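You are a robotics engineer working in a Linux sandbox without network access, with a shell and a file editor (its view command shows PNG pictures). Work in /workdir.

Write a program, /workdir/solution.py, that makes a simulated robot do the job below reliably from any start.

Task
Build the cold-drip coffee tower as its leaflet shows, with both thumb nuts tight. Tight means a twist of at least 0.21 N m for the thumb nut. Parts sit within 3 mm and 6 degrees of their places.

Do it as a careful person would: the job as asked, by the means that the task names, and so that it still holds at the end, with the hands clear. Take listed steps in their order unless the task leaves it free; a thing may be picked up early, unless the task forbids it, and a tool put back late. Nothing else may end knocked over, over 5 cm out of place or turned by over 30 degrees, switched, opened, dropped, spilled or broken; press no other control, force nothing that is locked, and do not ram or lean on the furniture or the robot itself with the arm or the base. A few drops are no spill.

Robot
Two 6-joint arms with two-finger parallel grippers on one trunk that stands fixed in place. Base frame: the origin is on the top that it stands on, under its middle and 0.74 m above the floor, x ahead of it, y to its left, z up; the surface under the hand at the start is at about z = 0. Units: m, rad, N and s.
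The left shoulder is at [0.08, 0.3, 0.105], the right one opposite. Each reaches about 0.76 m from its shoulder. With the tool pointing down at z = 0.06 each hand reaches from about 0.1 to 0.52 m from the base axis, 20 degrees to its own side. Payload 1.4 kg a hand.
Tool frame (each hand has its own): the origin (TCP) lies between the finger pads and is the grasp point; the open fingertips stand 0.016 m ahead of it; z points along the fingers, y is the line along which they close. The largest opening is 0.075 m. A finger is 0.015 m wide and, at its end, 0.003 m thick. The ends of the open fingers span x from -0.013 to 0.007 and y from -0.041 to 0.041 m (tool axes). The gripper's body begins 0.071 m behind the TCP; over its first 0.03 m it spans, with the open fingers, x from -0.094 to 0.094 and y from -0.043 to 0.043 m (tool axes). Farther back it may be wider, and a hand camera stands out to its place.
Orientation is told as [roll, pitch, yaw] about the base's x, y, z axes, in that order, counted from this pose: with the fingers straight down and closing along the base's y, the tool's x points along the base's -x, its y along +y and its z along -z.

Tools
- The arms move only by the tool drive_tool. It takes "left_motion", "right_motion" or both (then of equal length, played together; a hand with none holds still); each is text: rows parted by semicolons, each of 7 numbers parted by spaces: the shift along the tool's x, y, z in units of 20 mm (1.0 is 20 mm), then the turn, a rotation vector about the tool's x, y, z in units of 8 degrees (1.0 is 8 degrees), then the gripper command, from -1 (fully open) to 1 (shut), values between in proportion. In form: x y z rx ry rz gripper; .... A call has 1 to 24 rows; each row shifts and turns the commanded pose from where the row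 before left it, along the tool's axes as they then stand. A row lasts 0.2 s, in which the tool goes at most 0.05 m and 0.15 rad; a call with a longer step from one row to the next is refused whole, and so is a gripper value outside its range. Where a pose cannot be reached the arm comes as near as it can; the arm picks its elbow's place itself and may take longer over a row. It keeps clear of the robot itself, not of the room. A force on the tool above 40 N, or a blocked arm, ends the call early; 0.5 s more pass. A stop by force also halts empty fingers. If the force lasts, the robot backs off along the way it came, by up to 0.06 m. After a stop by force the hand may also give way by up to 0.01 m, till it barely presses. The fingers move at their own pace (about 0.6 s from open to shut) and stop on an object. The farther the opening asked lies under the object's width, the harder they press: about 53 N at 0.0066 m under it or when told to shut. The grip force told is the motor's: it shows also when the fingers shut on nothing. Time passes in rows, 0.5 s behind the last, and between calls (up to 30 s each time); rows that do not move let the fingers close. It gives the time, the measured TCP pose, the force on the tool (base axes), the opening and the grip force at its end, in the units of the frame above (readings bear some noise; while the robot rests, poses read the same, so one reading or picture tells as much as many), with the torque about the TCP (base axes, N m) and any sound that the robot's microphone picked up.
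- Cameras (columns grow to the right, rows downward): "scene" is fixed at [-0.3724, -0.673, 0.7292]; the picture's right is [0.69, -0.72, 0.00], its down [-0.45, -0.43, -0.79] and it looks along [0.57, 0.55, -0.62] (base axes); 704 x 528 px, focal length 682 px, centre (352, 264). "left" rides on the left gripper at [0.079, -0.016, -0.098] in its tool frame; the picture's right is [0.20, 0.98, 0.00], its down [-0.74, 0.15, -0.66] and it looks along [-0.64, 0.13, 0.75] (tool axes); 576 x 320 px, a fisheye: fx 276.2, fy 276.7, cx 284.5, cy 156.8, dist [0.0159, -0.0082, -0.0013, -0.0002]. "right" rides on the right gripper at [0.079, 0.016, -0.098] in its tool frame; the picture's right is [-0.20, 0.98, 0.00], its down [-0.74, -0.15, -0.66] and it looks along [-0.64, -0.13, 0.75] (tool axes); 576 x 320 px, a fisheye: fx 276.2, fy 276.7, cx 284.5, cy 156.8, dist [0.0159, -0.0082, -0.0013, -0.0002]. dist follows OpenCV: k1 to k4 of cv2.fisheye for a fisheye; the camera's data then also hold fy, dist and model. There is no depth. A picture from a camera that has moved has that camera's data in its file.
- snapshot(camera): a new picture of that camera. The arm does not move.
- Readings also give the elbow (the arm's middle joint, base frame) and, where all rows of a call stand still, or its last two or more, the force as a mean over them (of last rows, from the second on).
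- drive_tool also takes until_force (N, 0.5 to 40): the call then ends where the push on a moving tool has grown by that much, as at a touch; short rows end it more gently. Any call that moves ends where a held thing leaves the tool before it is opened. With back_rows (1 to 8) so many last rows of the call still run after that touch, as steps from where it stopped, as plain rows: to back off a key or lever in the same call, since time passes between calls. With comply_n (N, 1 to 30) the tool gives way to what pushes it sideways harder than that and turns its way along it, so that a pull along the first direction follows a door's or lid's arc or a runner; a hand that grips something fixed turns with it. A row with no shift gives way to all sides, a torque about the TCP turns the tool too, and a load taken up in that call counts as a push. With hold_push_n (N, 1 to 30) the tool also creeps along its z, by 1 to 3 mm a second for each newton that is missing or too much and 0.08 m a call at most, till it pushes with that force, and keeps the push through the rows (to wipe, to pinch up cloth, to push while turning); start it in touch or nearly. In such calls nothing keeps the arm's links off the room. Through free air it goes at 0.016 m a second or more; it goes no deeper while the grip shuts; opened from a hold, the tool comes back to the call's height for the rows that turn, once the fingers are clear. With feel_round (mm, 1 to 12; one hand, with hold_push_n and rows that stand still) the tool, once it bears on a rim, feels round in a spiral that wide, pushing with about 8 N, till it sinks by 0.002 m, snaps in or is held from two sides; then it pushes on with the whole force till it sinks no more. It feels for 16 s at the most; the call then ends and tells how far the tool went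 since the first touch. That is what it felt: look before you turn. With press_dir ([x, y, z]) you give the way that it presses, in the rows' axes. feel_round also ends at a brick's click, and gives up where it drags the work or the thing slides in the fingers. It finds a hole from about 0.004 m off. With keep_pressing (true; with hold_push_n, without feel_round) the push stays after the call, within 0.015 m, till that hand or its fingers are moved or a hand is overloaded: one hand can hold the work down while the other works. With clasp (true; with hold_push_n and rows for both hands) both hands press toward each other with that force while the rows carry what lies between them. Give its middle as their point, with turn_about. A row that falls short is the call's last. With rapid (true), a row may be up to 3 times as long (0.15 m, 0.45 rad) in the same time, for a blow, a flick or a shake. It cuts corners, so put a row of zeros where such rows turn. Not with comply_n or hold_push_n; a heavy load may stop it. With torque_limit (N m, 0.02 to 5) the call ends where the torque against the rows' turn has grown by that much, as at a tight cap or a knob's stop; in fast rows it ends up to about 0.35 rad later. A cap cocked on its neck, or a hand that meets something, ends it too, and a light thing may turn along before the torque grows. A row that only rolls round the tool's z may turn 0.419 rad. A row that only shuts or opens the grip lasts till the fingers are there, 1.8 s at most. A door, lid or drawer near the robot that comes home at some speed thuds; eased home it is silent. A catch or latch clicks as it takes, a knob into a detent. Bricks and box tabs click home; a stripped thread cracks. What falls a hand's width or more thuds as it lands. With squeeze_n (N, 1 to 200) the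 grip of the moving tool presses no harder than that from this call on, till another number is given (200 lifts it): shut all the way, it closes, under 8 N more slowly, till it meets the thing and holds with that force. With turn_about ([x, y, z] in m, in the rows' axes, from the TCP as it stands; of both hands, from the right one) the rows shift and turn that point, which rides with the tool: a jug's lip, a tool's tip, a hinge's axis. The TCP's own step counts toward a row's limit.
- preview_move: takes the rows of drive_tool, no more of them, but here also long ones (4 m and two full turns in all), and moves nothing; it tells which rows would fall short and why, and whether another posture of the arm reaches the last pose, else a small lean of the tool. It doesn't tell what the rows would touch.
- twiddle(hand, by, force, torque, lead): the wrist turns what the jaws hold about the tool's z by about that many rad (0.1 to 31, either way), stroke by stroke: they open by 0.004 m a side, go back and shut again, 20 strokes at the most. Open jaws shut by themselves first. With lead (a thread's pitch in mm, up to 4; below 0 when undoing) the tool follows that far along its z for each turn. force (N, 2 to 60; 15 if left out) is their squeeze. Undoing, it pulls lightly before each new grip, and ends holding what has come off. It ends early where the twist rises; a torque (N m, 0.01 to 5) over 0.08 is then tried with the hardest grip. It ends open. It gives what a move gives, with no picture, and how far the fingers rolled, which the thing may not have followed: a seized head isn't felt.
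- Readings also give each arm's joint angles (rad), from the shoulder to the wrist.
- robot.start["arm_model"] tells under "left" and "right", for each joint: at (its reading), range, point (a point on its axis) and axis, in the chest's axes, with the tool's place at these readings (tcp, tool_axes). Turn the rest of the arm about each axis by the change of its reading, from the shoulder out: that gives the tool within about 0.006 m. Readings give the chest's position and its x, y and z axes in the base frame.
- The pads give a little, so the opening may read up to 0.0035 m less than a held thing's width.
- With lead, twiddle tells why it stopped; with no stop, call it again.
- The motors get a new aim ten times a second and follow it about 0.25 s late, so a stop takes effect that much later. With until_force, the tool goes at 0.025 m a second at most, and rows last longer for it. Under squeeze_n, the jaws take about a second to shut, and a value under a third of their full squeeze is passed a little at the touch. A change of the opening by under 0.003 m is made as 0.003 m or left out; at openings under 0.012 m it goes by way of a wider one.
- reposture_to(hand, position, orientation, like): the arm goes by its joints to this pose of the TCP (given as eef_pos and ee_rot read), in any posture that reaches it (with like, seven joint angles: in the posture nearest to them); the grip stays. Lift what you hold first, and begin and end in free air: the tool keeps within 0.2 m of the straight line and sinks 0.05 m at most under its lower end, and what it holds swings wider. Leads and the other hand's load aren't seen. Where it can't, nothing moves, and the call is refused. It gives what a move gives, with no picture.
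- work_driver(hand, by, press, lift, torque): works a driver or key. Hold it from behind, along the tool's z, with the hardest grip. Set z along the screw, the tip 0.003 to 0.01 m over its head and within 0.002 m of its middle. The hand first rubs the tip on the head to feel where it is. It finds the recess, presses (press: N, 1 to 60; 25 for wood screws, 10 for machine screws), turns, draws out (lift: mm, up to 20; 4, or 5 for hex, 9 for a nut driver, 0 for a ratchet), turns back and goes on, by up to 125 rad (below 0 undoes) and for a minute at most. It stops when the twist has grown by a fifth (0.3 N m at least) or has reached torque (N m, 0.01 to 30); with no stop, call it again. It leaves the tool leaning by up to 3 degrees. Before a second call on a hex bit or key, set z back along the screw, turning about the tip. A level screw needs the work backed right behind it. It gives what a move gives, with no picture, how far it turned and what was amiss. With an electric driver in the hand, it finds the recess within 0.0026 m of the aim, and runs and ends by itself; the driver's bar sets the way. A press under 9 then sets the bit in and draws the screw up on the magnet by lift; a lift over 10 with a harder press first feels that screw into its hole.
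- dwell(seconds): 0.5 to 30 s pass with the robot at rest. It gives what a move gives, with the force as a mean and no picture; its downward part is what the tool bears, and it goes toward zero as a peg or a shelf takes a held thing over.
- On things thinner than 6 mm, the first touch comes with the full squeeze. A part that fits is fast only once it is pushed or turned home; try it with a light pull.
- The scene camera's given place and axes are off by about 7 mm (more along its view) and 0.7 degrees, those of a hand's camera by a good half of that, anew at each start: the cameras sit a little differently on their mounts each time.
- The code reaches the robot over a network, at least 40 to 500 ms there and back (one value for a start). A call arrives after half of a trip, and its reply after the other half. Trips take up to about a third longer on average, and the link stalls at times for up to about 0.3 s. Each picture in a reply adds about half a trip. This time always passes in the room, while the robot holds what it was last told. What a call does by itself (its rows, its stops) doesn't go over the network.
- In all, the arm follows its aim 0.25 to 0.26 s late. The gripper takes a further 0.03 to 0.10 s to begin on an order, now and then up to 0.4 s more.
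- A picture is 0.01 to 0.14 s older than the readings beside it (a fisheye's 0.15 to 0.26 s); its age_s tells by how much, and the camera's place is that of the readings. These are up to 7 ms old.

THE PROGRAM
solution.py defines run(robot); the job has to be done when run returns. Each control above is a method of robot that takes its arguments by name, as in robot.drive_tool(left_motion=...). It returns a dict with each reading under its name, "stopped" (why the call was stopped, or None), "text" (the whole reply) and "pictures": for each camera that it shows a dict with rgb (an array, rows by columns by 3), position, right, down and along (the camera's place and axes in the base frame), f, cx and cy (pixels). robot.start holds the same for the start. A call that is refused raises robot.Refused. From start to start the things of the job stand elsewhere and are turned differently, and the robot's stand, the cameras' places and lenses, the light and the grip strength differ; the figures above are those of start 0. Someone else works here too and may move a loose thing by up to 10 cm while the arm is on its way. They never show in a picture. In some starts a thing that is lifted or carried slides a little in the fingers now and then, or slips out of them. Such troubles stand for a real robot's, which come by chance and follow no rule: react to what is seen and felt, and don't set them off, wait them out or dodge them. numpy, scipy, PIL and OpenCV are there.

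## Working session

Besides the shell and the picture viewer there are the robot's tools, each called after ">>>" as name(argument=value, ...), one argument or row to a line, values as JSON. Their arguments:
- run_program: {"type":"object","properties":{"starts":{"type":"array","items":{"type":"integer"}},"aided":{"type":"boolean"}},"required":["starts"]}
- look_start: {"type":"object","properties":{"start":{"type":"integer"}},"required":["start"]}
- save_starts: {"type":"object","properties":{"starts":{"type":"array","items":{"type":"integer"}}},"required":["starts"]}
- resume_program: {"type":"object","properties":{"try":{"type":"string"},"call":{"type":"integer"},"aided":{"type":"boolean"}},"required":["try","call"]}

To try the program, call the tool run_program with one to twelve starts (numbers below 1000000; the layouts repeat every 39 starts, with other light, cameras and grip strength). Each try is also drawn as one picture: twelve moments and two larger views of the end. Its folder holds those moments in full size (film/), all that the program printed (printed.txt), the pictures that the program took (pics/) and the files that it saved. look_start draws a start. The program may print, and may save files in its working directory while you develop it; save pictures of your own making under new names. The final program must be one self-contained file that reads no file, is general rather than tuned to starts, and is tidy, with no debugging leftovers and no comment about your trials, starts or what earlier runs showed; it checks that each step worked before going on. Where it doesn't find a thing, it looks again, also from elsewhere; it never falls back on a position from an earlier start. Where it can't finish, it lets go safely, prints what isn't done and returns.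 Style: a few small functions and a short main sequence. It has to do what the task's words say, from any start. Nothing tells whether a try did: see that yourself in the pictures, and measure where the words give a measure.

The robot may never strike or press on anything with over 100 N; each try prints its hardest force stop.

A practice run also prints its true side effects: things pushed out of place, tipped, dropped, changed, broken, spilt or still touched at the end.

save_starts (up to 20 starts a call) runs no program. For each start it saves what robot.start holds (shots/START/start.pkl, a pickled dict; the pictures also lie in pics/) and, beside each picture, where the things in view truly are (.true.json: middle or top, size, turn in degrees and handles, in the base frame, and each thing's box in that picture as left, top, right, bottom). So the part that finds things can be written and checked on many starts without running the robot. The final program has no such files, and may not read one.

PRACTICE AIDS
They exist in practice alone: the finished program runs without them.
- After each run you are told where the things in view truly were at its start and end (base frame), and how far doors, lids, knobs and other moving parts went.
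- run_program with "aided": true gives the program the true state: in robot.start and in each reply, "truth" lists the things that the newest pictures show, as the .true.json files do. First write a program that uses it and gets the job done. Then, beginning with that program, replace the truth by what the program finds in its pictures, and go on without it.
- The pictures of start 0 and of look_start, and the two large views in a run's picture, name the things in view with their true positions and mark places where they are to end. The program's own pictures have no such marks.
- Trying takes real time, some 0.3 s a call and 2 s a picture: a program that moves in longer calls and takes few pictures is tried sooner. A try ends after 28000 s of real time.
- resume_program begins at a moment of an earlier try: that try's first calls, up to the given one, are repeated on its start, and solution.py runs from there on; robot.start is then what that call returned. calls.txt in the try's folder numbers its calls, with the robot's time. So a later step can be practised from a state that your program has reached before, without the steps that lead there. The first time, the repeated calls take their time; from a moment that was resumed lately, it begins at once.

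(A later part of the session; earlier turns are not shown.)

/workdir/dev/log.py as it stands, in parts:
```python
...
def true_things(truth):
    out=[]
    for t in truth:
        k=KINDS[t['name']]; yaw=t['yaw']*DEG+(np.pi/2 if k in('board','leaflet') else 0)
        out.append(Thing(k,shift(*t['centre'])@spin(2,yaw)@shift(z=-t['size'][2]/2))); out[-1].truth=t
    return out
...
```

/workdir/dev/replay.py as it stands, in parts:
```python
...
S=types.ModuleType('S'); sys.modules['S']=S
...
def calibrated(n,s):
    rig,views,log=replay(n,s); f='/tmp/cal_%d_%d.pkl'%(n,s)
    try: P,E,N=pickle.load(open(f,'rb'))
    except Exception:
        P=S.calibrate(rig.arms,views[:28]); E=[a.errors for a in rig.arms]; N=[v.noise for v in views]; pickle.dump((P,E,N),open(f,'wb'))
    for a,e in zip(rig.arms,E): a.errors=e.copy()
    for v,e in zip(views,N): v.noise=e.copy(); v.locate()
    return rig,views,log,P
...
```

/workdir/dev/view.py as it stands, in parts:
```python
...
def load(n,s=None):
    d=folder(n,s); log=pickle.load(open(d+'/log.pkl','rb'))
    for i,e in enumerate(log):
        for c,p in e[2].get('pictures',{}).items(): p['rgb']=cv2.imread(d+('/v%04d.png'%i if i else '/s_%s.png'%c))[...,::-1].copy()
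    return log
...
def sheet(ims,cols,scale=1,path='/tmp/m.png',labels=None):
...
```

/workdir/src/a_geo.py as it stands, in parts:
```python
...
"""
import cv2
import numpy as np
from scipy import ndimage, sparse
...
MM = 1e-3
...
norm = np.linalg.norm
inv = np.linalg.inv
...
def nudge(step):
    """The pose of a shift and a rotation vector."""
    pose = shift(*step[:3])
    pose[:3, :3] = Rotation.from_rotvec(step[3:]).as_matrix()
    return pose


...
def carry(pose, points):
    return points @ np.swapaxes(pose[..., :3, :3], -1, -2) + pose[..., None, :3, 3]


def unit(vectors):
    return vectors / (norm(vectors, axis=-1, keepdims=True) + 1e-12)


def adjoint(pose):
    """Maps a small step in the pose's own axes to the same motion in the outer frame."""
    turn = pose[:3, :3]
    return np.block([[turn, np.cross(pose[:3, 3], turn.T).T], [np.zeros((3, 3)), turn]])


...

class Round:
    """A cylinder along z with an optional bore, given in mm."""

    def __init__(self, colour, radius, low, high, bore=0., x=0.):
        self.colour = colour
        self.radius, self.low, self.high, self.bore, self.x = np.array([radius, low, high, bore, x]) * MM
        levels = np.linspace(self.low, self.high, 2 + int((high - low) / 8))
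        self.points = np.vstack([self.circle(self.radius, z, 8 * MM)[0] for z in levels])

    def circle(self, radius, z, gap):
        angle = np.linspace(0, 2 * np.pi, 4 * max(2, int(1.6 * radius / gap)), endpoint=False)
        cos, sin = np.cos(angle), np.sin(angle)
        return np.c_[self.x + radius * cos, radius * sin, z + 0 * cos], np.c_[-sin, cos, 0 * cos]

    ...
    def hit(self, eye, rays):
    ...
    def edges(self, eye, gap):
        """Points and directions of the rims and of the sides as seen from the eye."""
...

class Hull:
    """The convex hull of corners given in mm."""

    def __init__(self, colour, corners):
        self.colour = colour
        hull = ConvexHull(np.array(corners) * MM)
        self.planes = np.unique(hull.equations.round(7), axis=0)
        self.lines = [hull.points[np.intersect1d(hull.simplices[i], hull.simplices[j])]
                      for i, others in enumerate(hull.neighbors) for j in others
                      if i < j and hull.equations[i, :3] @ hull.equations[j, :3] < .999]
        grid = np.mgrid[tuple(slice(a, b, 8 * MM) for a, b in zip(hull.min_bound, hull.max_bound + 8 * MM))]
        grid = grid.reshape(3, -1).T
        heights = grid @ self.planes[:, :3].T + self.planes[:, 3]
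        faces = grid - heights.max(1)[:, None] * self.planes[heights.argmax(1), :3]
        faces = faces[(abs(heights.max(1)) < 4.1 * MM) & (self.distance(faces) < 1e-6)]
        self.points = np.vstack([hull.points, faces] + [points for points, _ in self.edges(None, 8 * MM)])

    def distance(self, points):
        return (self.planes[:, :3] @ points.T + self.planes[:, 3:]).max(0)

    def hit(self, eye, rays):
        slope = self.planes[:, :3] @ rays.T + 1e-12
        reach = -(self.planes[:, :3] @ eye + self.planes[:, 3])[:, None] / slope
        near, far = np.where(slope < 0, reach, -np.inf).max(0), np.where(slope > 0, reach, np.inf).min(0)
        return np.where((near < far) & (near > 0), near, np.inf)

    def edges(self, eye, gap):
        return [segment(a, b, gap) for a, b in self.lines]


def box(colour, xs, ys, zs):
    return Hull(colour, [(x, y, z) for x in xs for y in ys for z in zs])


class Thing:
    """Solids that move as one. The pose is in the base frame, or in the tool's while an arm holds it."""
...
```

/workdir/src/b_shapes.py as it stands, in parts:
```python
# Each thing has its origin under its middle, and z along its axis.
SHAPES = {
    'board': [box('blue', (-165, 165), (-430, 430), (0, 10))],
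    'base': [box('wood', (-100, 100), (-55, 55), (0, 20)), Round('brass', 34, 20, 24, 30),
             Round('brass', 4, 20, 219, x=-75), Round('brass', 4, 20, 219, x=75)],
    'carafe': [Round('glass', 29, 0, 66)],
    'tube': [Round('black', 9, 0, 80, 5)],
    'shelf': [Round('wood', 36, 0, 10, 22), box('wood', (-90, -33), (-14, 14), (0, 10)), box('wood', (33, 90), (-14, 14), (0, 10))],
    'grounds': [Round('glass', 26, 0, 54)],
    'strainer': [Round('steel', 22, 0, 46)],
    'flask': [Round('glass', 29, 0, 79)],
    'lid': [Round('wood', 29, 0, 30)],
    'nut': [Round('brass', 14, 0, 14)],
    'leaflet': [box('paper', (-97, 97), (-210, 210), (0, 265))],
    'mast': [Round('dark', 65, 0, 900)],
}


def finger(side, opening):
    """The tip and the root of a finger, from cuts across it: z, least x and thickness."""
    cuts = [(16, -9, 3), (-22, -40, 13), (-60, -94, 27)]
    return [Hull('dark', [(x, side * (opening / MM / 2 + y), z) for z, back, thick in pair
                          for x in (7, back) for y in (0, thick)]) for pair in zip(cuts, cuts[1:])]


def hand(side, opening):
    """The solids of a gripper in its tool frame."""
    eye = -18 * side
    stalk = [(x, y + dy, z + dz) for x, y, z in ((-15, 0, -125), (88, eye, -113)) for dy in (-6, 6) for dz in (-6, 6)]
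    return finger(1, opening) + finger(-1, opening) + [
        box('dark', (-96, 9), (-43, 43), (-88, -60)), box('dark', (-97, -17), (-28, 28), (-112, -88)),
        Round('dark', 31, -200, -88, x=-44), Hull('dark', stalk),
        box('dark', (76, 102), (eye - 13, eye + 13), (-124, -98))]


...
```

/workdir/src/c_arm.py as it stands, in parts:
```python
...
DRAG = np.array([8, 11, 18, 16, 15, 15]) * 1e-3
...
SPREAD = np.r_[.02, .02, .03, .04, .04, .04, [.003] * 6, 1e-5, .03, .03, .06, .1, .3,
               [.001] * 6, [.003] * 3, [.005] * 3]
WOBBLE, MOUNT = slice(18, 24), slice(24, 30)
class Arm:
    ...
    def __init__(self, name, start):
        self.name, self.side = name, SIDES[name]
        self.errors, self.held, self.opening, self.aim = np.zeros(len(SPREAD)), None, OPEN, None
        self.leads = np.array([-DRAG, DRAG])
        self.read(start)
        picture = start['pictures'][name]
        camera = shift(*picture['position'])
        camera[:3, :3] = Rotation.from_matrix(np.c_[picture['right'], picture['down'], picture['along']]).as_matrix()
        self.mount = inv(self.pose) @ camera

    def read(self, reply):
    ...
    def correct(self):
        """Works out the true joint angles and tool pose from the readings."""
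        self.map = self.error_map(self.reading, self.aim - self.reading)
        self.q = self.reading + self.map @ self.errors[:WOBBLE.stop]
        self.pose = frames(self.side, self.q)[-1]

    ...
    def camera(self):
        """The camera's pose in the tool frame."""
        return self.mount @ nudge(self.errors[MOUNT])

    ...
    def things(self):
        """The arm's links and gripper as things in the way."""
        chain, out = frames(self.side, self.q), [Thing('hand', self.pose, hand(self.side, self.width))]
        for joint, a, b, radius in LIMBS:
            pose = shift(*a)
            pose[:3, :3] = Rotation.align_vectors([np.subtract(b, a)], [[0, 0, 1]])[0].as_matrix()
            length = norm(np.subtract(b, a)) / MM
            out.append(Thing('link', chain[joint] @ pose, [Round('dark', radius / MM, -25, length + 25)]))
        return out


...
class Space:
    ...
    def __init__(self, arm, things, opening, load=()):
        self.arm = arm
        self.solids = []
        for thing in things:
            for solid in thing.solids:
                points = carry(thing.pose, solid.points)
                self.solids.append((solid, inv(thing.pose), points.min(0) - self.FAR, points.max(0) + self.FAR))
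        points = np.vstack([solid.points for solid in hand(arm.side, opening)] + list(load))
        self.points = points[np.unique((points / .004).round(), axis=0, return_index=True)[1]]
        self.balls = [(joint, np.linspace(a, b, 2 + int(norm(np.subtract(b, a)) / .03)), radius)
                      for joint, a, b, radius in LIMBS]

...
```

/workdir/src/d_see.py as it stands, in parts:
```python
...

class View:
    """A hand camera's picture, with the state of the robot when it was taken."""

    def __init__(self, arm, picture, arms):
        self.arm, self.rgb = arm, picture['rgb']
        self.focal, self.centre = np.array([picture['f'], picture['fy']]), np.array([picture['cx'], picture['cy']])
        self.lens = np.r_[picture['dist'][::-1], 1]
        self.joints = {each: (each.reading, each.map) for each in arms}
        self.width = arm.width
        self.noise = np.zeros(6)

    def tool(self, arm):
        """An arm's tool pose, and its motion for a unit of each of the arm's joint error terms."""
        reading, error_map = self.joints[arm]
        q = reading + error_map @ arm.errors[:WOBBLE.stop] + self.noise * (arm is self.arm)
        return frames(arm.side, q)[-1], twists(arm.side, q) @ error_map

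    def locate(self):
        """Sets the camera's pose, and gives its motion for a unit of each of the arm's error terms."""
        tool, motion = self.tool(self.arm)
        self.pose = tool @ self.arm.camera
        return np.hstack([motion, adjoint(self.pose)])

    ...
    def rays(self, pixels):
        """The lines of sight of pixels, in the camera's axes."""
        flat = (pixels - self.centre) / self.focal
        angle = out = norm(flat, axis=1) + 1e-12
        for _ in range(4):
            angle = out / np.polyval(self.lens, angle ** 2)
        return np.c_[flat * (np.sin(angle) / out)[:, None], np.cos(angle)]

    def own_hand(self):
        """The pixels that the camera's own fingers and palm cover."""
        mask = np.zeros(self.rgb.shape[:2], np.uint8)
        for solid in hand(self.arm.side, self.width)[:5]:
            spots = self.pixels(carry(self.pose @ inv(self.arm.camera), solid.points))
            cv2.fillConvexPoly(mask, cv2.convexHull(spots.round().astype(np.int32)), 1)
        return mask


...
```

View /tmp/m.png

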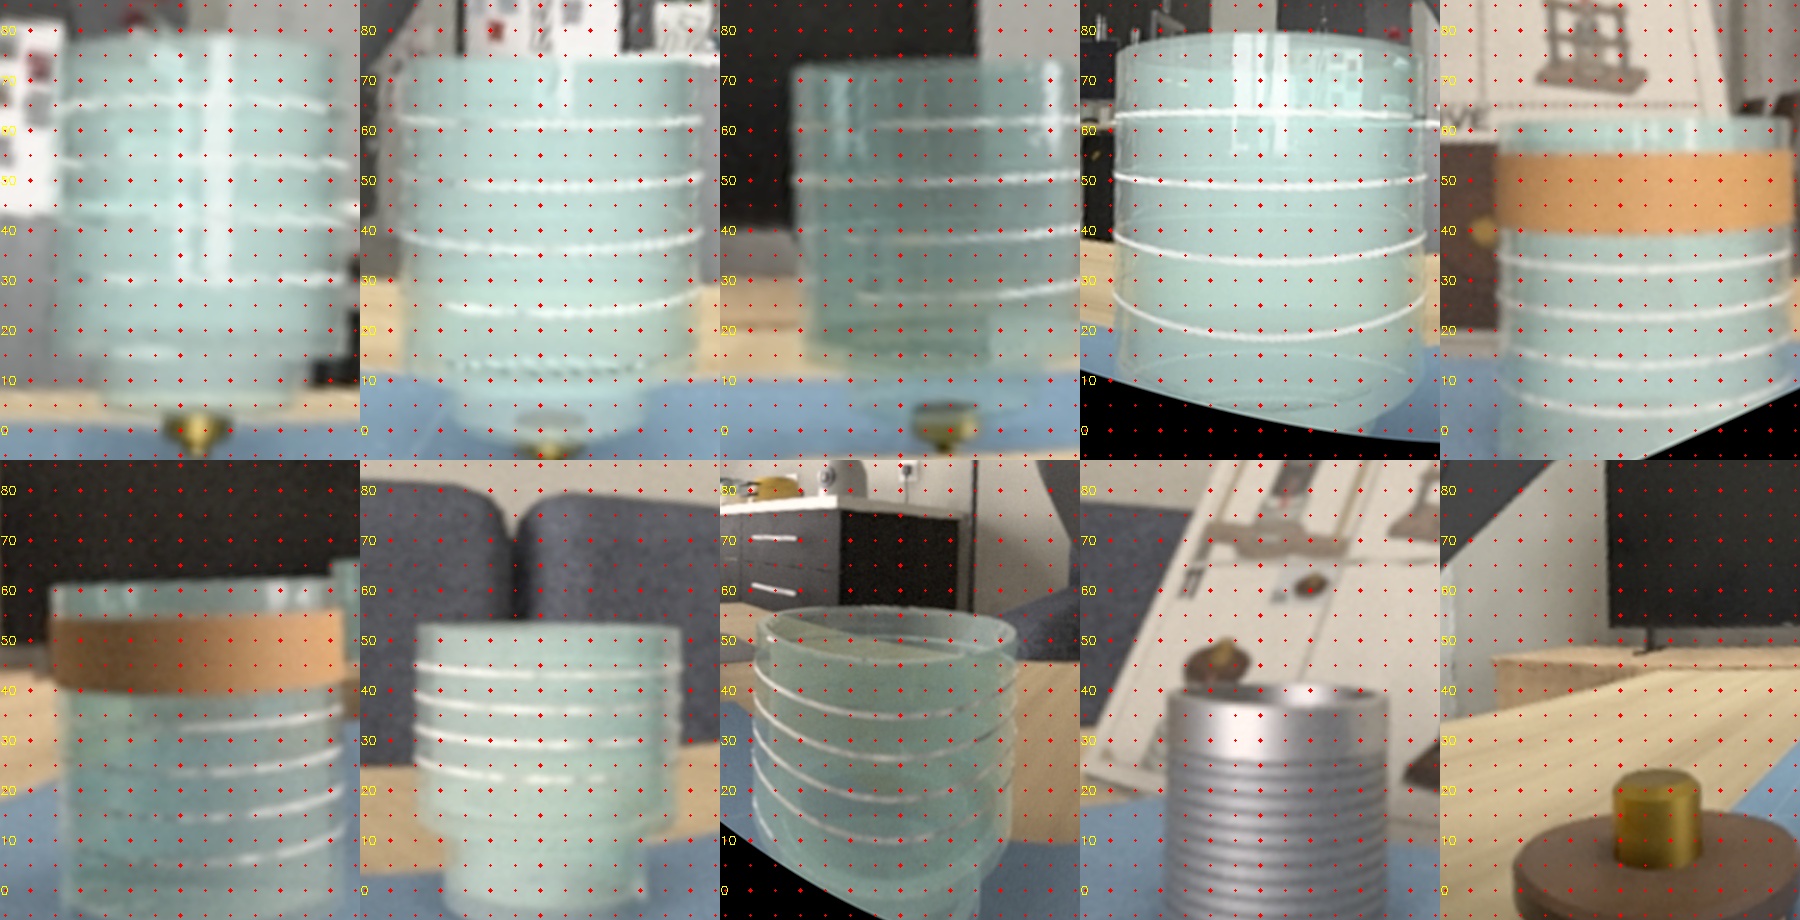

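```bash
cd /workdir; python - <<'E'
p='src/b_shapes.py'; s=open(p).read()
a=s.index('SHAPES = {'); b=s.index('def finger')
s=s[:a]+'''SHAPES = {
    'table': [box('table', (-200, 640), (-700, 700), (-30, 0))],
    'board': [box('blue', (-165, 165), (-430, 430), (9, 10)), box('table', (-165, 165), (-430, 430), (0, 9))],
    'block': [box('table', (-32, 32), (-32, 32), (0, 22))],
    'base': [box('wood', (-100, 100), (-55, 55), (0, 20)), Round('brass', 34.5, 20, 22, 30.5)]
            + [Round('brass', radius, low, high, x=x) for x in (-75, 75) for radius, low, high in ((4.5, 20, 205), (4, 205, 219))],
    'carafe': [Round('glass', 29, 0, 44), Round('orange', 29.3, 44, 59, 26.5), Round('glass', 29, 59, 66, 26.5)],
    'tube': [Round('dark', 9, 0, 80, 5)],
    'shelf': [Round('wood', 36, 0, 10, 21)] + [box('wood', (x * 30, x * 90), (-14, 14), (0, 10)) for x in (-1, 1)],
    'grounds': [Round('glass', 20, 0, 14), Round('glass', 26, 14, 54, 23.5)],
    'strainer': [Round('steel', 22, 0, 3), Round('steel', 22, 3, 46, 20)],
    'flask': [Round('brass', 3, 0, 3), Round('brass', 7, 3, 9), Round('glass', 19.5, 9, 19), Round('glass', 29, 19, 79, 26.5)],
    'lid': [Round('wood', 25, 0, 8), Round('wood', 29, 8, 16), Round('brass', 9, 16, 30)],
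    'nut': [Round('brass', 14, 0, 14, 4)],
    'leaflet': [box('paper', (-97, 97), (-210, 210), (0, 265))],
    'mast': [Round('dark', 65, 0, 900)],
}


'''+s[b:]
open(p,'w').write(s)
p='src/d_see.py'; s=open(p).read()
s=s.replace('''    def own_hand(self):''','''    def pose_of(self, thing):
        return self.tool(thing.holder)[0] @ thing.local if thing.holder else thing.local

    def cast(self, things, rays):
        """The distance, thing's number and colour that each ray from the camera meets first."""
        reach, owner, colour = np.full(len(rays), np.inf), np.full(len(rays), -1), np.full(len(rays), -1)
        for number, thing in enumerate(things):
            into = inv(self.pose_of(thing)) @ self.pose
            eye, turned = into[:3, 3], rays @ into[:3, :3].T
            for solid in thing.solids:
                centre = solid.points.mean(0)
                clear = ((centre - eye) ** 2).sum() - ((solid.points - centre) ** 2).sum(1).max() * 1.05
                near = np.flatnonzero(turned @ (centre - eye) > (np.sqrt(clear) if clear > 0 else -np.inf))
                if len(near):
                    met = solid.hit(eye, turned[near])
                    first = met < reach[near]
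                    near = near[first]
                    reach[near], owner[near], colour[near] = met[first], number, COLOURS.index(solid.colour)
        return reach, owner, colour

    def own_hand(self):''')
s=s.replace('''class View:''','''COLOURS = ['blue', 'table', 'wood', 'brass', 'glass', 'orange', 'steel', 'dark', 'paper']


class View:''')
open(p,'w').write(s)
E
cat > /tmp/g.py <<'E'
import sys; sys.path.insert(0,'/workdir/dev')
from replay import *
out={}
for n,s in [(9,35),(9,0),(8,2),(8,9),(8,17),(8,22)]:
    t0=time.time(); rig,V,log,P=calibrated(n,s); T=S.true_things(log[0][2]['truth'])+[S.Thing('table',np.eye(4))]
    g=np.mgrid[40:536:2,4:316:2].reshape(2,-1).T; D=[]
    for v in V:
        r,o,c=v.cast(T,v.rays(g.astype(float))); lab=(c+1+16*(o+1)).reshape(248,156).astype('f'); k=np.ones((5,5))
        ok=((cv2.erode(lab,k)==cv2.dilate(lab,k)).ravel())&(cv2.dilate(v.own_hand(),np.ones((21,21)))[g[:,1],g[:,0]]==0)&(c>=0)
        ok&=~np.isin(o,[i for i,t in enumerate(T) if t.kind=='leaflet' or getattr(t,'truth',{}).get('tilt',0)>2])
        D.append(np.c_[v.rgb[g[ok,1],g[ok,0]],c[ok],np.full(ok.sum(),v.arm.side),np.full(ok.sum(),v.i),g[ok]])
    D=np.vstack(D); out[s]=D
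    for sd in(1,-1):
        print(s,sd,*[S.COLOURS[c]+str(np.median(D[(D[:,3]==c)&(D[:,4]==sd),:3],0).astype(int)) for c in range(8) if ((D[:,3]==c)&(D[:,4]==sd)).sum()>20])
        print('    blue by view',[int(np.median(D[m,2])) for i in np.unique(D[:,5]) for m in [(D[:,3]==0)&(D[:,4]==sd)&(D[:,5]==i)] if m.sum()>200])
    print(time.time()-t0)
pickle.dump(out,open('/tmp/col.pkl','wb'))
E
python /tmp/g.py
```

```text
35 1 blue[ 91 110 126] table[149 123  88] wood[90 64 47] brass[91 64 16] glass[124 137 130] orange[173 134  83] steel[95 92 93] dark[22 21 19]
    blue by view [131, 124, 142, 140, 129, 146, 132, 140, 133, 136, 127, 123, 119, 129, 121, 126, 125, 118, 129, 110, 131, 115, 128, 96, 113, 133]
35 -1 blue[ 91 117 135] table[168 146 108] wood[78 58 43] brass[98 77 28] glass[153 177 168] orange[200 153  97] steel[82 91 98] dark[37 38 38]
    blue by view [133, 131, 139, 139, 142, 154, 150, 162, 157, 147, 138, 152, 135, 127, 116, 151, 133, 124, 135, 134, 112, 157, 113, 131, 123, 138, 114, 125, 136, 126, 125]
6.302520275115967
0 1 blue[106 127 147] table[168 140 103] wood[112  77  55] glass[161 179 169] steel[54 51 46] dark[102  97  95]
    blue by view [139, 142, 150, 153, 166, 156, 152, 147, 150, 155, 139, 159, 142, 130]
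0 -1 blue[116 137 158] table[212 173 130] wood[102  73  56] brass[145 113  54] glass[200 213 202] steel[140 135 136] dark[78 73 70]
    blue by view [164, 158, 157, 174, 172, 168, 179, 185, 179, 166, 170, 184, 160, 173, 144, 161, 142, 146, 158, 160, 153, 149, 165, 143, 149, 133, 139, 173, 165, 155, 149, 176, 149, 168, 161, 148]
11.054901123046875
2 1 blue[ 95 122 144] table[153 135 101] wood[85 66 52] glass[138 165 167] steel[64 66 63]
    blue by view [153, 132, 146, 144, 147, 140, 148, 138, 142, 169]
2 -1 blue[122 155 181] table[215 189 144] wood[107  83  64] brass[135 101  34] glass[176 210 209] steel[ 94 101 107] dark[44 47 49]
    blue by view [186, 180, 168, 163, 182, 195, 190, 190, 177, 194, 180, 180]
7.601162910461426
9 1 blue[105 136 160] table[186 163 122] wood[91 70 53] brass[97 95 46] glass[154 182 176] steel[72 77 76] dark[47 48 48]
    blue by view [148, 166, 153, 155, 155, 165, 161, 164, 154, 161, 166, 165, 156]
9 -1 blue[104 139 164] table[158 150 121] wood[78 62 48] glass[129 160 153] steel[76 86 94] dark[41 44 46]
    blue by view [168, 166, 158, 170, 175, 174, 188, 176, 161, 147]
7.295260667800903
17 1 blue[ 95 124 149] table[158 139 103] wood[88 66 50] glass[133 158 159] steel[53 56 54]
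    blue by view [135, 143, 143, 158, 157, 162, 152, 116, 145, 141, 148]
17 -1 blue[103 136 162] table[182 163 125] wood[87 67 52] brass[132 111  50] glass[158 191 188] steel[71 83 95] dark[45 50 54]
    blue by view [166, 158, 159, 152, 167, 161, 157, 162, 169, 176, 165, 144]
6.684896230697632
22 1 blue[ 86 112 139] table[156 139 107] wood[92 71 55] glass[149 177 175] steel[65 75 84] dark[38 40 44]
    blue by view [147, 138, 143, 142, 141, 148, 126, 140, 139, 132, 144, 139]
22 -1 blue[ 76 101 126] table[136 123  99] wood[59 44 34] brass[93 73 24] glass[121 144 146] steel[76 86 98] dark[36 39 42]
    blue by view [128, 128, 118, 123, 135, 131, 143, 134, 122, 115]
7.428787469863892
```

```bash
cd /workdir; cat > /tmp/g.py <<'E'
import pickle,numpy as np,cv2
out=pickle.load(open('/tmp/col.pkl','rb')); A=[]
for s,D in out.items():
    for sd in(1,-1):
        d=D[D[:,4]==sd].astype(float); b=np.median(d[d[:,3]==0,:3],0); d[:,:3]*=np.array([100,128,152])/b; A.append(d)
A=np.vstack(A); l=np.log(A[:,:3]+8); u=l[:,0]-l[:,2]; v=l[:,1]-(l[:,0]+l[:,2])/2; w=l.mean(1)
cols=[(255,100,0),(0,255,255),(0,0,255),(0,200,0),(255,255,0),(0,140,255),(255,255,255),(255,0,255)]
im=np.zeros((700,1600,3),'u1'); rng=np.random.default_rng(0); I=np.concatenate([rng.choice(np.flatnonzero(A[:,3]==c),3000) for c in range(8)]); rng.shuffle(I)
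for i in I:
    cv2.circle(im,(int(250+u[i]*300),int(450-v[i]*1200)),1,cols[int(A[i,3])],-1); cv2.circle(im,(int(1050+u[i]*300),int(700-(w[i]-2.6)*230)),1,cols[int(A[i,3])],-1)
for x in np.arange(-.5,1.8,.25):
    for o in(250,1050): cv2.putText(im,'%.2f'%x,(int(o+x*300)-15,690),0,.4,(255,255,255))
for y in np.arange(-.15,.4,.05): cv2.putText(im,'%.2f'%y,(0,int(450-y*1200)),0,.4,(255,255,255))
for y in np.arange(3,5.6,.5): cv2.putText(im,'%.1f'%y,(830,int(700-(y-2.6)*230)),0,.4,(255,255,255))
cv2.imwrite('/tmp/m.png',im)
E
python /tmp/g.py
```

```text
(no output)
```

View /tmp/m.png

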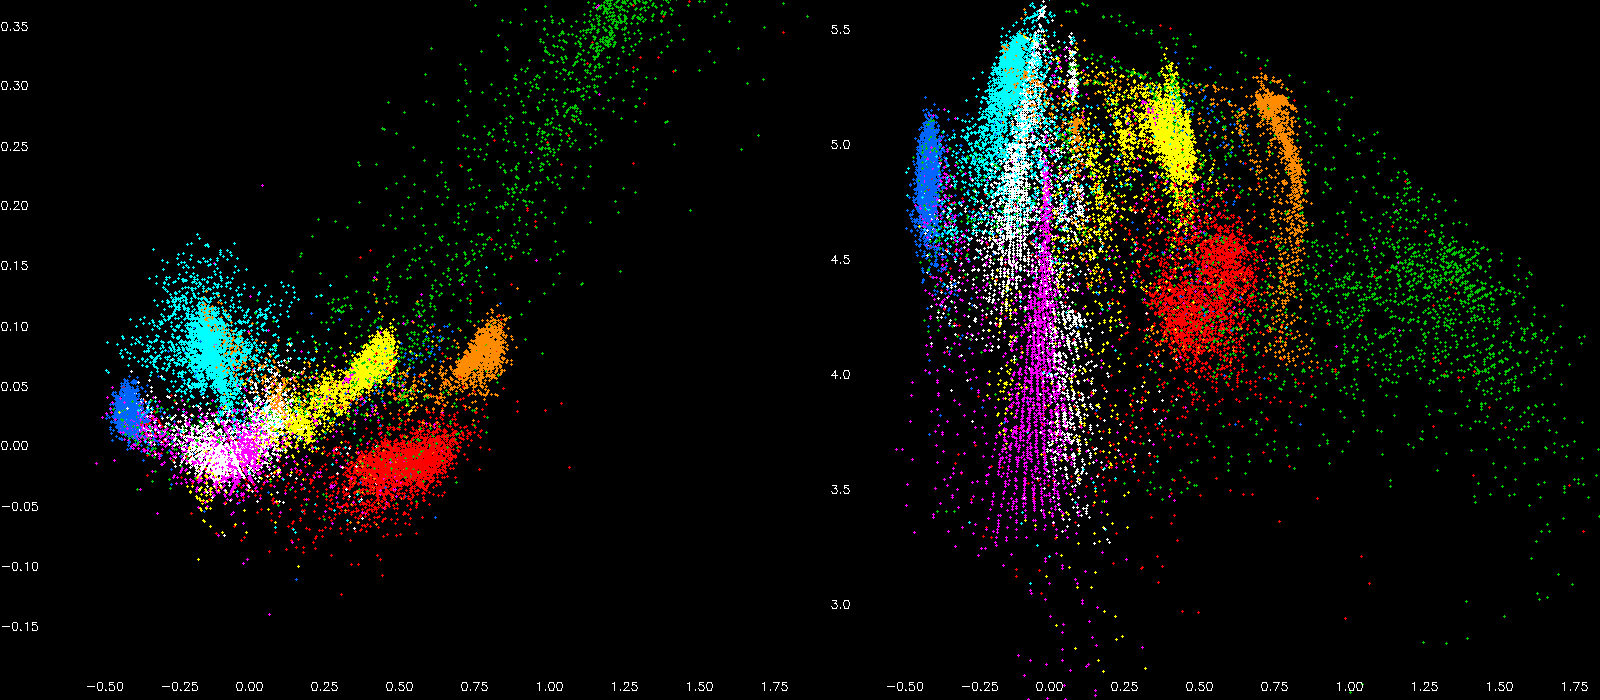

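```bash
cd /workdir; python - <<'E'
p='src/d_see.py'; s=open(p).read()
s=s.replace('''COLOURS = ['blue', 'table', 'wood', 'brass', 'glass', 'orange', 'steel', 'dark', 'paper']
''','''# Each material's mean and spread in red against blue, in greenness and in brightness, all as logarithms.
TINTS = {
    'blue': [(-.42, .028, 4.85), (.05, .016, .3)], 'table': [(.41, .066, 5.), (.08, .02, .3)],
    'wood': [(.5, -.018, 4.25), (.16, .026, .4)], 'brass': [(1.15, .32, 4.35), (.32, .11, .5)],
    'glass': [(-.15, .085, 5.1), (.12, .028, .3)], 'orange': [(.79, .08, 4.85), (.07, .028, .35)],
    'steel': [(-.06, 0, 4.7), (.1, .025, .5)], 'dark': [(-.04, 0, 3.7), (.11, .028, .45)],
    'paper': [(.06, .025, 5.25), (.08, .02, .25)]}
COLOURS = list(TINTS)
BLUE = np.array([100, 128, 152])


def materials(rgb):
    """For each pixel, how likely it shows each material."""
    red, green, blue = np.log(np.moveaxis(rgb, -1, 0) + 8)
    tint = np.array([red - blue, green - (red + blue) / 2, (red + green + blue) / 3])
    likely = np.array([(1 + sum(((value - mean) / spread) ** 2 for value, mean, spread in zip(tint, *each)) / 6) ** -4.5
                       / float(np.prod(each[1])) for each in TINTS.values()])
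    return np.moveaxis(likely / (likely.sum(0) + 3), 0, -1)


def balance(views):
    """The gains that give the board its usual blue in these pictures of one camera."""
    seen = []
    for view in views:
        pixels = np.mgrid[40:536:4, 2:320:4].reshape(2, -1).T
        rays = view.rays(pixels) @ view.pose[:3, :3].T
        ground = view.pose[:3, 3] + rays * (view.pose[2, 3] / np.maximum(-rays[:, 2:], 1e-3))
        rgb = view.rgb[pixels[:, 1], pixels[:, 0]].astype(float)
        seen.append(rgb[(abs(ground[:, :2] - [.32, 0]) < [.2, .6]).all(1) & (rgb[:, 2] > 1.18 * rgb[:, 0] + 4)])
    return np.float32(BLUE / np.median(np.vstack(seen), 0))
''')
s=s.replace('''        self.noise = np.zeros(6)
''','''        self.limbs = [thing for each in arms for thing in each.things()[:1 if each is arm else None]]
        self.noise = np.zeros(6)

    @cached_property
    def image(self):
        return cv2.GaussianBlur(self.rgb * self.arm.gains, (0, 0), .6)

    @cached_property
    def materials(self):
        return np.uint8(255 * materials(self.image))

    def inside(self, pixels):
        return (abs(pixels - self.centre) < self.centre - 4).all(-1) & (norm(pixels - self.centre, axis=-1) < 290)
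''')
s=s.replace('''        self.pose = tool @ self.arm.camera
''','''        self.pose, self.limbs[self.own].local = tool @ self.arm.camera, tool
''').replace('''        self.limbs = [thing for each in arms for thing in each.things()[:1 if each is arm else None]]
''','''        self.limbs = arm.things()[:1] + [thing for each in arms if each is not arm for thing in each.things()]
''').replace('self.limbs[self.own]','self.limbs[0]').replace("hand(self.arm.side, self.width)[:5]","self.limbs[0].solids[:5]").replace("carry(self.pose @ inv(self.arm.camera), solid.points)","carry(self.limbs[0].pose, solid.points)").replace("        self.width = arm.width\n","")
s=s.replace('''                centre = solid.points.mean(0)
                clear = ((centre - eye) ** 2).sum() - ((solid.points - centre) ** 2).sum(1).max() * 1.05
                near = np.flatnonzero(turned @ (centre - eye) > (np.sqrt(clear) if clear > 0 else -np.inf))
''','''                centre, radius = solid.ball
                clear = (centre - eye) @ (centre - eye) - radius ** 2
                near = np.flatnonzero(turned @ (centre - eye) > (clear ** .5 if clear > 0 else -np.inf))
''')
open(p,'w').write(s)
p='src/a_geo.py'; s=open(p).read()
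s=s.replace('import cv2\n','from functools import cached_property, lru_cache\n\nimport cv2\n')
s=s.replace('''class Round:
''','''class Solid:
    """A simple body with a colour and points all over its surface."""

    @cached_property
    def ball(self):
        centre = (self.points.min(0) + self.points.max(0)) / 2
        return centre, 1.03 * norm(self.points - centre, axis=1).max()


class Round(Solid):
''').replace('class Hull:','class Hull(Solid):')
open(p,'w').write(s)
p='src/b_shapes.py'; s=open(p).read()
s=s.replace('opening / MM / 2 + y','opening / 2 + y').replace('''def hand(side, opening):
    """The solids of a gripper in its tool frame."""''','''@lru_cache(None)
def hand(side, opening):
    """The solids of a gripper in its tool frame, for an opening in mm."""''')
open(p,'w').write(s)
p='src/c_arm.py'; s=open(p).read()
s=s.replace('hand(self.side, self.width)','hand(self.side, round(self.width / MM))').replace('hand(arm.side, opening)','hand(arm.side, round(opening / MM))')
s=s.replace("self.leads = np.array([-DRAG, DRAG])","self.leads, self.gains = np.array([-DRAG, DRAG]), np.ones(3, np.float32)")
open(p,'w').write(s)
E
cat > src/e_fit.py <<'E'


# ---------------------------------------------------------------- fitting outlines

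class Outline:
    """The edges that things should show in a view, and the edges found near them."""

    def __init__(self, view, things, scene):
        self.view = view
        eye, scene = view.pose[:3, 3], things + [each for each in scene if each not in things] + view.limbs
        lines = []
        for number, thing in enumerate(things):
            pose = view.pose_of(thing)
            gap = max(norm(pose[:3, 3] - eye), .1) * GAPS.get(thing.kind, .012)
            parts = [line for solid in thing.solids for line in solid.edges(carry(inv(pose), eye[None])[0], gap)]
            points, ways = map(np.vstack, zip(*parts))
            lines.append(np.c_[carry(pose, points), ways @ pose[:3, :3].T, np.full(len(points), number)])
        lines = np.vstack(lines)
        lines = lines[view.inside(view.pixels(lines[:, :3]))]
        self.points, self.owner = lines[:, :3], lines[:, 6].astype(int)
        self.pixels = view.pixels(self.points)
        self.normals = unit(view.pixels(self.points + 1e-5 * lines[:, 3:6]) - self.pixels)[:, ::-1] * [1, -1]
        own, self.colours = self.sides(scene, .2)
        self.expected = np.where(own, self.colours, -1)
        self.keep(own.any(1) & (self.colours[:, 0] != self.colours[:, 1]))
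        self.keep((self.sides(scene, 1.8)[1] == self.colours).all(1))
        slope = np.stack([((view.pixels(self.points + step) - self.pixels) * self.normals).sum(1)
                          for step in 1e-5 * np.eye(3)], 1) / 1e-5
        self.slope = np.c_[slope, np.cross(self.points, slope)]

    def keep(self, chosen):
        for name, values in vars(self).items():
            if isinstance(values, np.ndarray):
                setattr(self, name, values[chosen])

    def across(self, offsets):
        return self.pixels[:, None] + np.reshape(offsets, (-1, 1)) * self.normals[:, None]

    def sides(self, scene, offset):
        """On either side of each edge point: whether its own thing shows there, and the colour."""
        rays = self.view.rays(self.across([-offset, offset]).reshape(-1, 2)) 
        _, owner, colour = self.view.cast(scene, rays)
        return owner.reshape(-1, 2) == self.owner[:, None], colour.reshape(-1, 2)

    def search(self, reach):
        """Sets the offsets and strengths of the likeliest edges within reach pixels of each point."""
        offsets = np.arange(-reach - 3, reach + 3.1)
        spots = np.float32(self.across(offsets))
        profile = np.stack([ndimage.map_coordinates(plane, spots.T[::-1], order=1, mode='nearest').T
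                            for plane in self.view.image.transpose(2, 0, 1)], -1)
        change = norm(profile[:, 2:] - profile[:, :-2], axis=-1)
        before, here, after = change[:, 1:-3], change[:, 2:-2], change[:, 3:-1]
        strength = (here > before) * (here >= after) * here ** 2 / (here ** 2 + 12 ** 2) * self.view.inside(spots[:, 3:-3])
        found = offsets[3:-3] + (after - before) / np.maximum(4 * here - 2 * (before + after), 1e-6)
        likely, rows = materials(profile), np.arange(len(profile))
        ends = likely[:, 1:-5], likely[:, 5:-1]
        for side in 0, 1:
            inner, outer = [end[rows, :, self.expected[:, side]] for end in (ends[side], ends[1 - side])]
            agrees = np.clip(1.5 * (inner - outer) + .3 * inner + .03, 0, 1)
            strength *= np.where(self.expected[:, side, None] >= 0, agrees, 1)
        best = np.argsort(-strength * np.exp(-(offsets[3:-3] / reach) ** 2), axis=1)[:, :4]
        self.found, self.strength = np.take_along_axis(found, best, 1), np.take_along_axis(strength, best, 1)


GAPS = {'board': .04, 'nut': .006, 'leaflet': .04}


def fit(views, things, scene, arms, covariance, seen=None, rounds=3, noise=1.):
    """Moves the things, and the arms' errors, so that the outlines of those seen meet their edges in the views.

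    The state holds the errors of each arm, then a small step of each thing. Gives its new covariance
    and, for each thing seen, how many of its edge points were in view and which part of them was found.
    """
    size, seen = len(SPREAD), seen or things
    errors, poses = [arm.errors for arm in arms], [thing.local for thing in things]
    state, prior, doubt = np.zeros(len(covariance)), inv(covariance), covariance
    for turn in range(rounds):
        slopes, outlines = [], []
        for view in views:
            motion = np.zeros((len(seen), 6, len(state)))
            for number, thing in enumerate(seen):
                motion[number, :, size * len(arms) + 6 * things.index(thing):][:, :6] = adjoint(view.pose_of(thing))
                if thing.holder in arms:
                    motion[number, :, size * arms.index(thing.holder):][:, :WOBBLE.stop] = view.tool(thing.holder)[1]
            if view.arm in arms:
                motion[:, :, size * arms.index(view.arm):][:, :, :size] -= view.locate()
            outline = Outline(view, seen, scene)
            slope = np.zeros((len(outline.owner), len(state)))
            for number in np.unique(outline.owner):
                slope[outline.owner == number] = outline.slope[outline.owner == number] @ motion[number]
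            outline.doubt = np.minimum(np.sqrt((slope @ doubt * slope).sum(1)), 12) * (1 if turn == 0 else 2) + .3 * (rounds - turn)
            outline.search(int(4 + 2.2 * outline.doubt.max(initial=0)))
            slopes.append(slope)
            outlines.append(outline)
        slope, start = np.vstack(slopes), state
        found, strength, widths, owner = [np.concatenate([getattr(outline, name) for outline in outlines])
                                          for name in ('found', 'strength', 'doubt', 'owner')]
        for cooling in 1, 1, .7, .5, .35, .2, .1, 0, 0:
            width = np.hypot(.7, widths * cooling)[:, None]
            share = strength * np.exp(-((found - (slope @ (state - start))[:, None]) / width) ** 2 / 2)
            trust = share.sum(1) / (share.sum(1) + .15)
            target = (share * found).sum(1) / (share.sum(1) + 1e-12) + slope @ start
            weighted = slope.T * trust / (noise ** 2 + (widths * cooling) ** 2)
            doubt = inv(prior + weighted @ slope)
            state = doubt @ (weighted @ target)
        for arm, old, step in zip(arms, errors, state[:size * len(arms)].reshape(-1, size)):
            arm.errors = old + step
            arm.correct()
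        for thing, old, step in zip(things, poses, state[size * len(arms):].reshape(-1, 6)):
            thing.local = old @ nudge(step)
    counts = np.bincount(owner, minlength=len(seen))
    support = np.bincount(owner, trust, len(seen)) / np.maximum(counts, 1)
    return (doubt + doubt.T) / 2, dict(zip(seen, zip(counts, support)))
E
cat >> dev/replay.py <<'E'
def overlay(v,things,scene=None,k=2,crop=None,gam=.8):
    v.locate(); o=S.Outline(v,things,scene or things); o.search(4); m=cv2.resize((255*(v.rgb/255.)**gam).astype('u1'),None,fx=k,fy=k,interpolation=cv2.INTER_CUBIC)
    good=((o.strength*np.exp(-o.found**2)).sum(1)>.15)
    for p,g in zip(o.pixels,good): cv2.circle(m,tuple(((p+.5)*k*16-8).round().astype(int)),12,(0,255,0) if g else (255,0,0),-1,cv2.LINE_AA,4)
    if crop is not None:
        c=(v.pixels(np.array([crop[0]]))[0]*k).astype(int); r=crop[1]*k; m=np.pad(m,((r+900,r+900),(r+900,r+900),(0,0)))[c[1]+900:c[1]+900+2*r,c[0]+900:c[0]+900+2*r]
    return np.ascontiguousarray(m[::-1,::-1])
def report(things):
    for t in things:
        if hasattr(t,'truth'):
            c=S.carry(t.pose,np.array([[0,0,t.truth['size'][2]/2]]))[0]; print('  %-8s err'%t.kind,((c-t.truth['centre'])*1e3).round(1),'tilt %.1f/%s'%(np.degrees(np.arccos(t.pose[2,2])),t.truth['tilt']),'yaw %.1f/%s'%(np.degrees(np.arctan2(t.pose[1,0],t.pose[0,0])),t.truth['yaw']) if t.kind in('base','shelf','board','leaflet') else '',getattr(t,'sup',''))
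E
cat > /tmp/g.py <<'E'
import sys; sys.path.insert(0,'/workdir/dev')
from replay import *
from scipy.linalg import block_diag
rig,V,log,P=calibrated(9,35); T=[t for t in S.true_things(log[0][2]['truth']) if t.kind!='leaflet']
for a in rig.arms: a.gains=S.balance([v for v in V[:28] if v.arm is a]); print(a.gains)
P=block_diag(P*4,*[np.diag(np.array([.003,.003,1e-4,1e-4,1e-4,.02])**2) for t in T]); t0=time.time()
P,sup=S.fit(V[:28],T,T+[S.Thing('table',np.eye(4))],rig.arms,P,rounds=4,noise=2); print(time.time()-t0)
for t in T: t.sup=sup[t]
report(T); print([a.errors for a in rig.arms])
sheet([overlay(V[i],T,k=1) for i in (8,9,12,13,18,19)]+[overlay(V[i],T,k=1) for i in (30,35,39,44,50,55)],3,1.1)
E
python /tmp/g.py
```

```text
[1.0526 1.1034 1.1343]
[1.0526 1.0492 1.0629]
4.623207092285156
  base     err [-3.2 -2.   0.1] tilt 0.0/0 yaw -90.8/-90.0 (np.int64(3824), np.float64(0.4656609637130804))
  carafe   err [-2.  -2.8  0.1] tilt 0.0/0  (np.int64(1494), np.float64(0.4285616719570835))
  tube     err [-6.  -1.9  0. ] tilt 0.0/0  (np.int64(376), np.float64(0.7760760013937664))
  tube     err [-5.8 -2.8  0. ] tilt 0.0/0  (np.int64(330), np.float64(0.7796538173688085))
  tube     err [-7.3 -1.9  0. ] tilt 0.0/0  (np.int64(352), np.float64(0.8089185315004208))
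  tube     err [-6.8 -3.1 -0. ] tilt 0.0/0  (np.int64(318), np.float64(0.7985536792229989))
  shelf    err [-2.8 -1.2  0.1] tilt 0.0/0 yaw -90.9/-90.0 (np.int64(1091), np.float64(0.7389547608827415))
  shelf    err [-2.2 -1.4 -0. ] tilt 0.0/0 yaw -90.9/-90.0 (np.int64(1272), np.float64(0.7601968055916096))
  grounds  err [-0.9 -1.4  0. ] tilt 0.0/0  (np.int64(729), np.float64(0.6203564487424144))
  strainer err [-1.  -3.1 -0. ] tilt 0.0/0  (np.int64(509), np.float64(0.5102697567024286))
  flask    err [-7.7 -4.8 -0. ] tilt 0.0/0  (np.int64(565), np.float64(0.6680874673627745))
  lid      err [-6.9 -3.7 -0.1] tilt 0.0/0  (np.int64(540), np.float64(0.6114168898981032))
  nut      err [-6.2 -0.3  0. ] tilt 0.0/0  (np.int64(367), np.float64(0.6346451705739342))
  nut      err [-4.7 -3.3 -0. ] tilt 0.0/0  (np.int64(508), np.float64(0.708366480439141))
  board    err [-4.5 -3.  -0.2] tilt 0.0/0 yaw -1.0/-90.0 (np.int64(2282), np.float64(0.7337061875334894))
[array([-0.0051,  0.0115, -0.0188,  0.0095,  0.0145,  0.0297,  0.0016,  0.0006,  0.0009,  0.0017,  0.0017,  0.0019,  0.    ,  0.0194,  0.0197, -0.0231, -0.0408, -0.0627, -0.    ,  0.    , -0.    ,
        0.    ,  0.    ,  0.    ,  0.003 , -0.002 , -0.0023, -0.0011,  0.002 ,  0.001 ]), array([-0.0063,  0.0136, -0.0112,  0.0416,  0.0102,  0.0003,  0.0019,  0.0002,  0.0008,  0.0004,  0.0012,  0.0014,  0.    ,  0.012 , -0.0228,  0.0096,  0.0729, -0.0598, -0.    ,  0.    , -0.    ,
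        0.    ,  0.    ,  0.    ,  0.0005,  0.0054,  0.0058, -0.0018,  0.0048,  0.004 ])]
```

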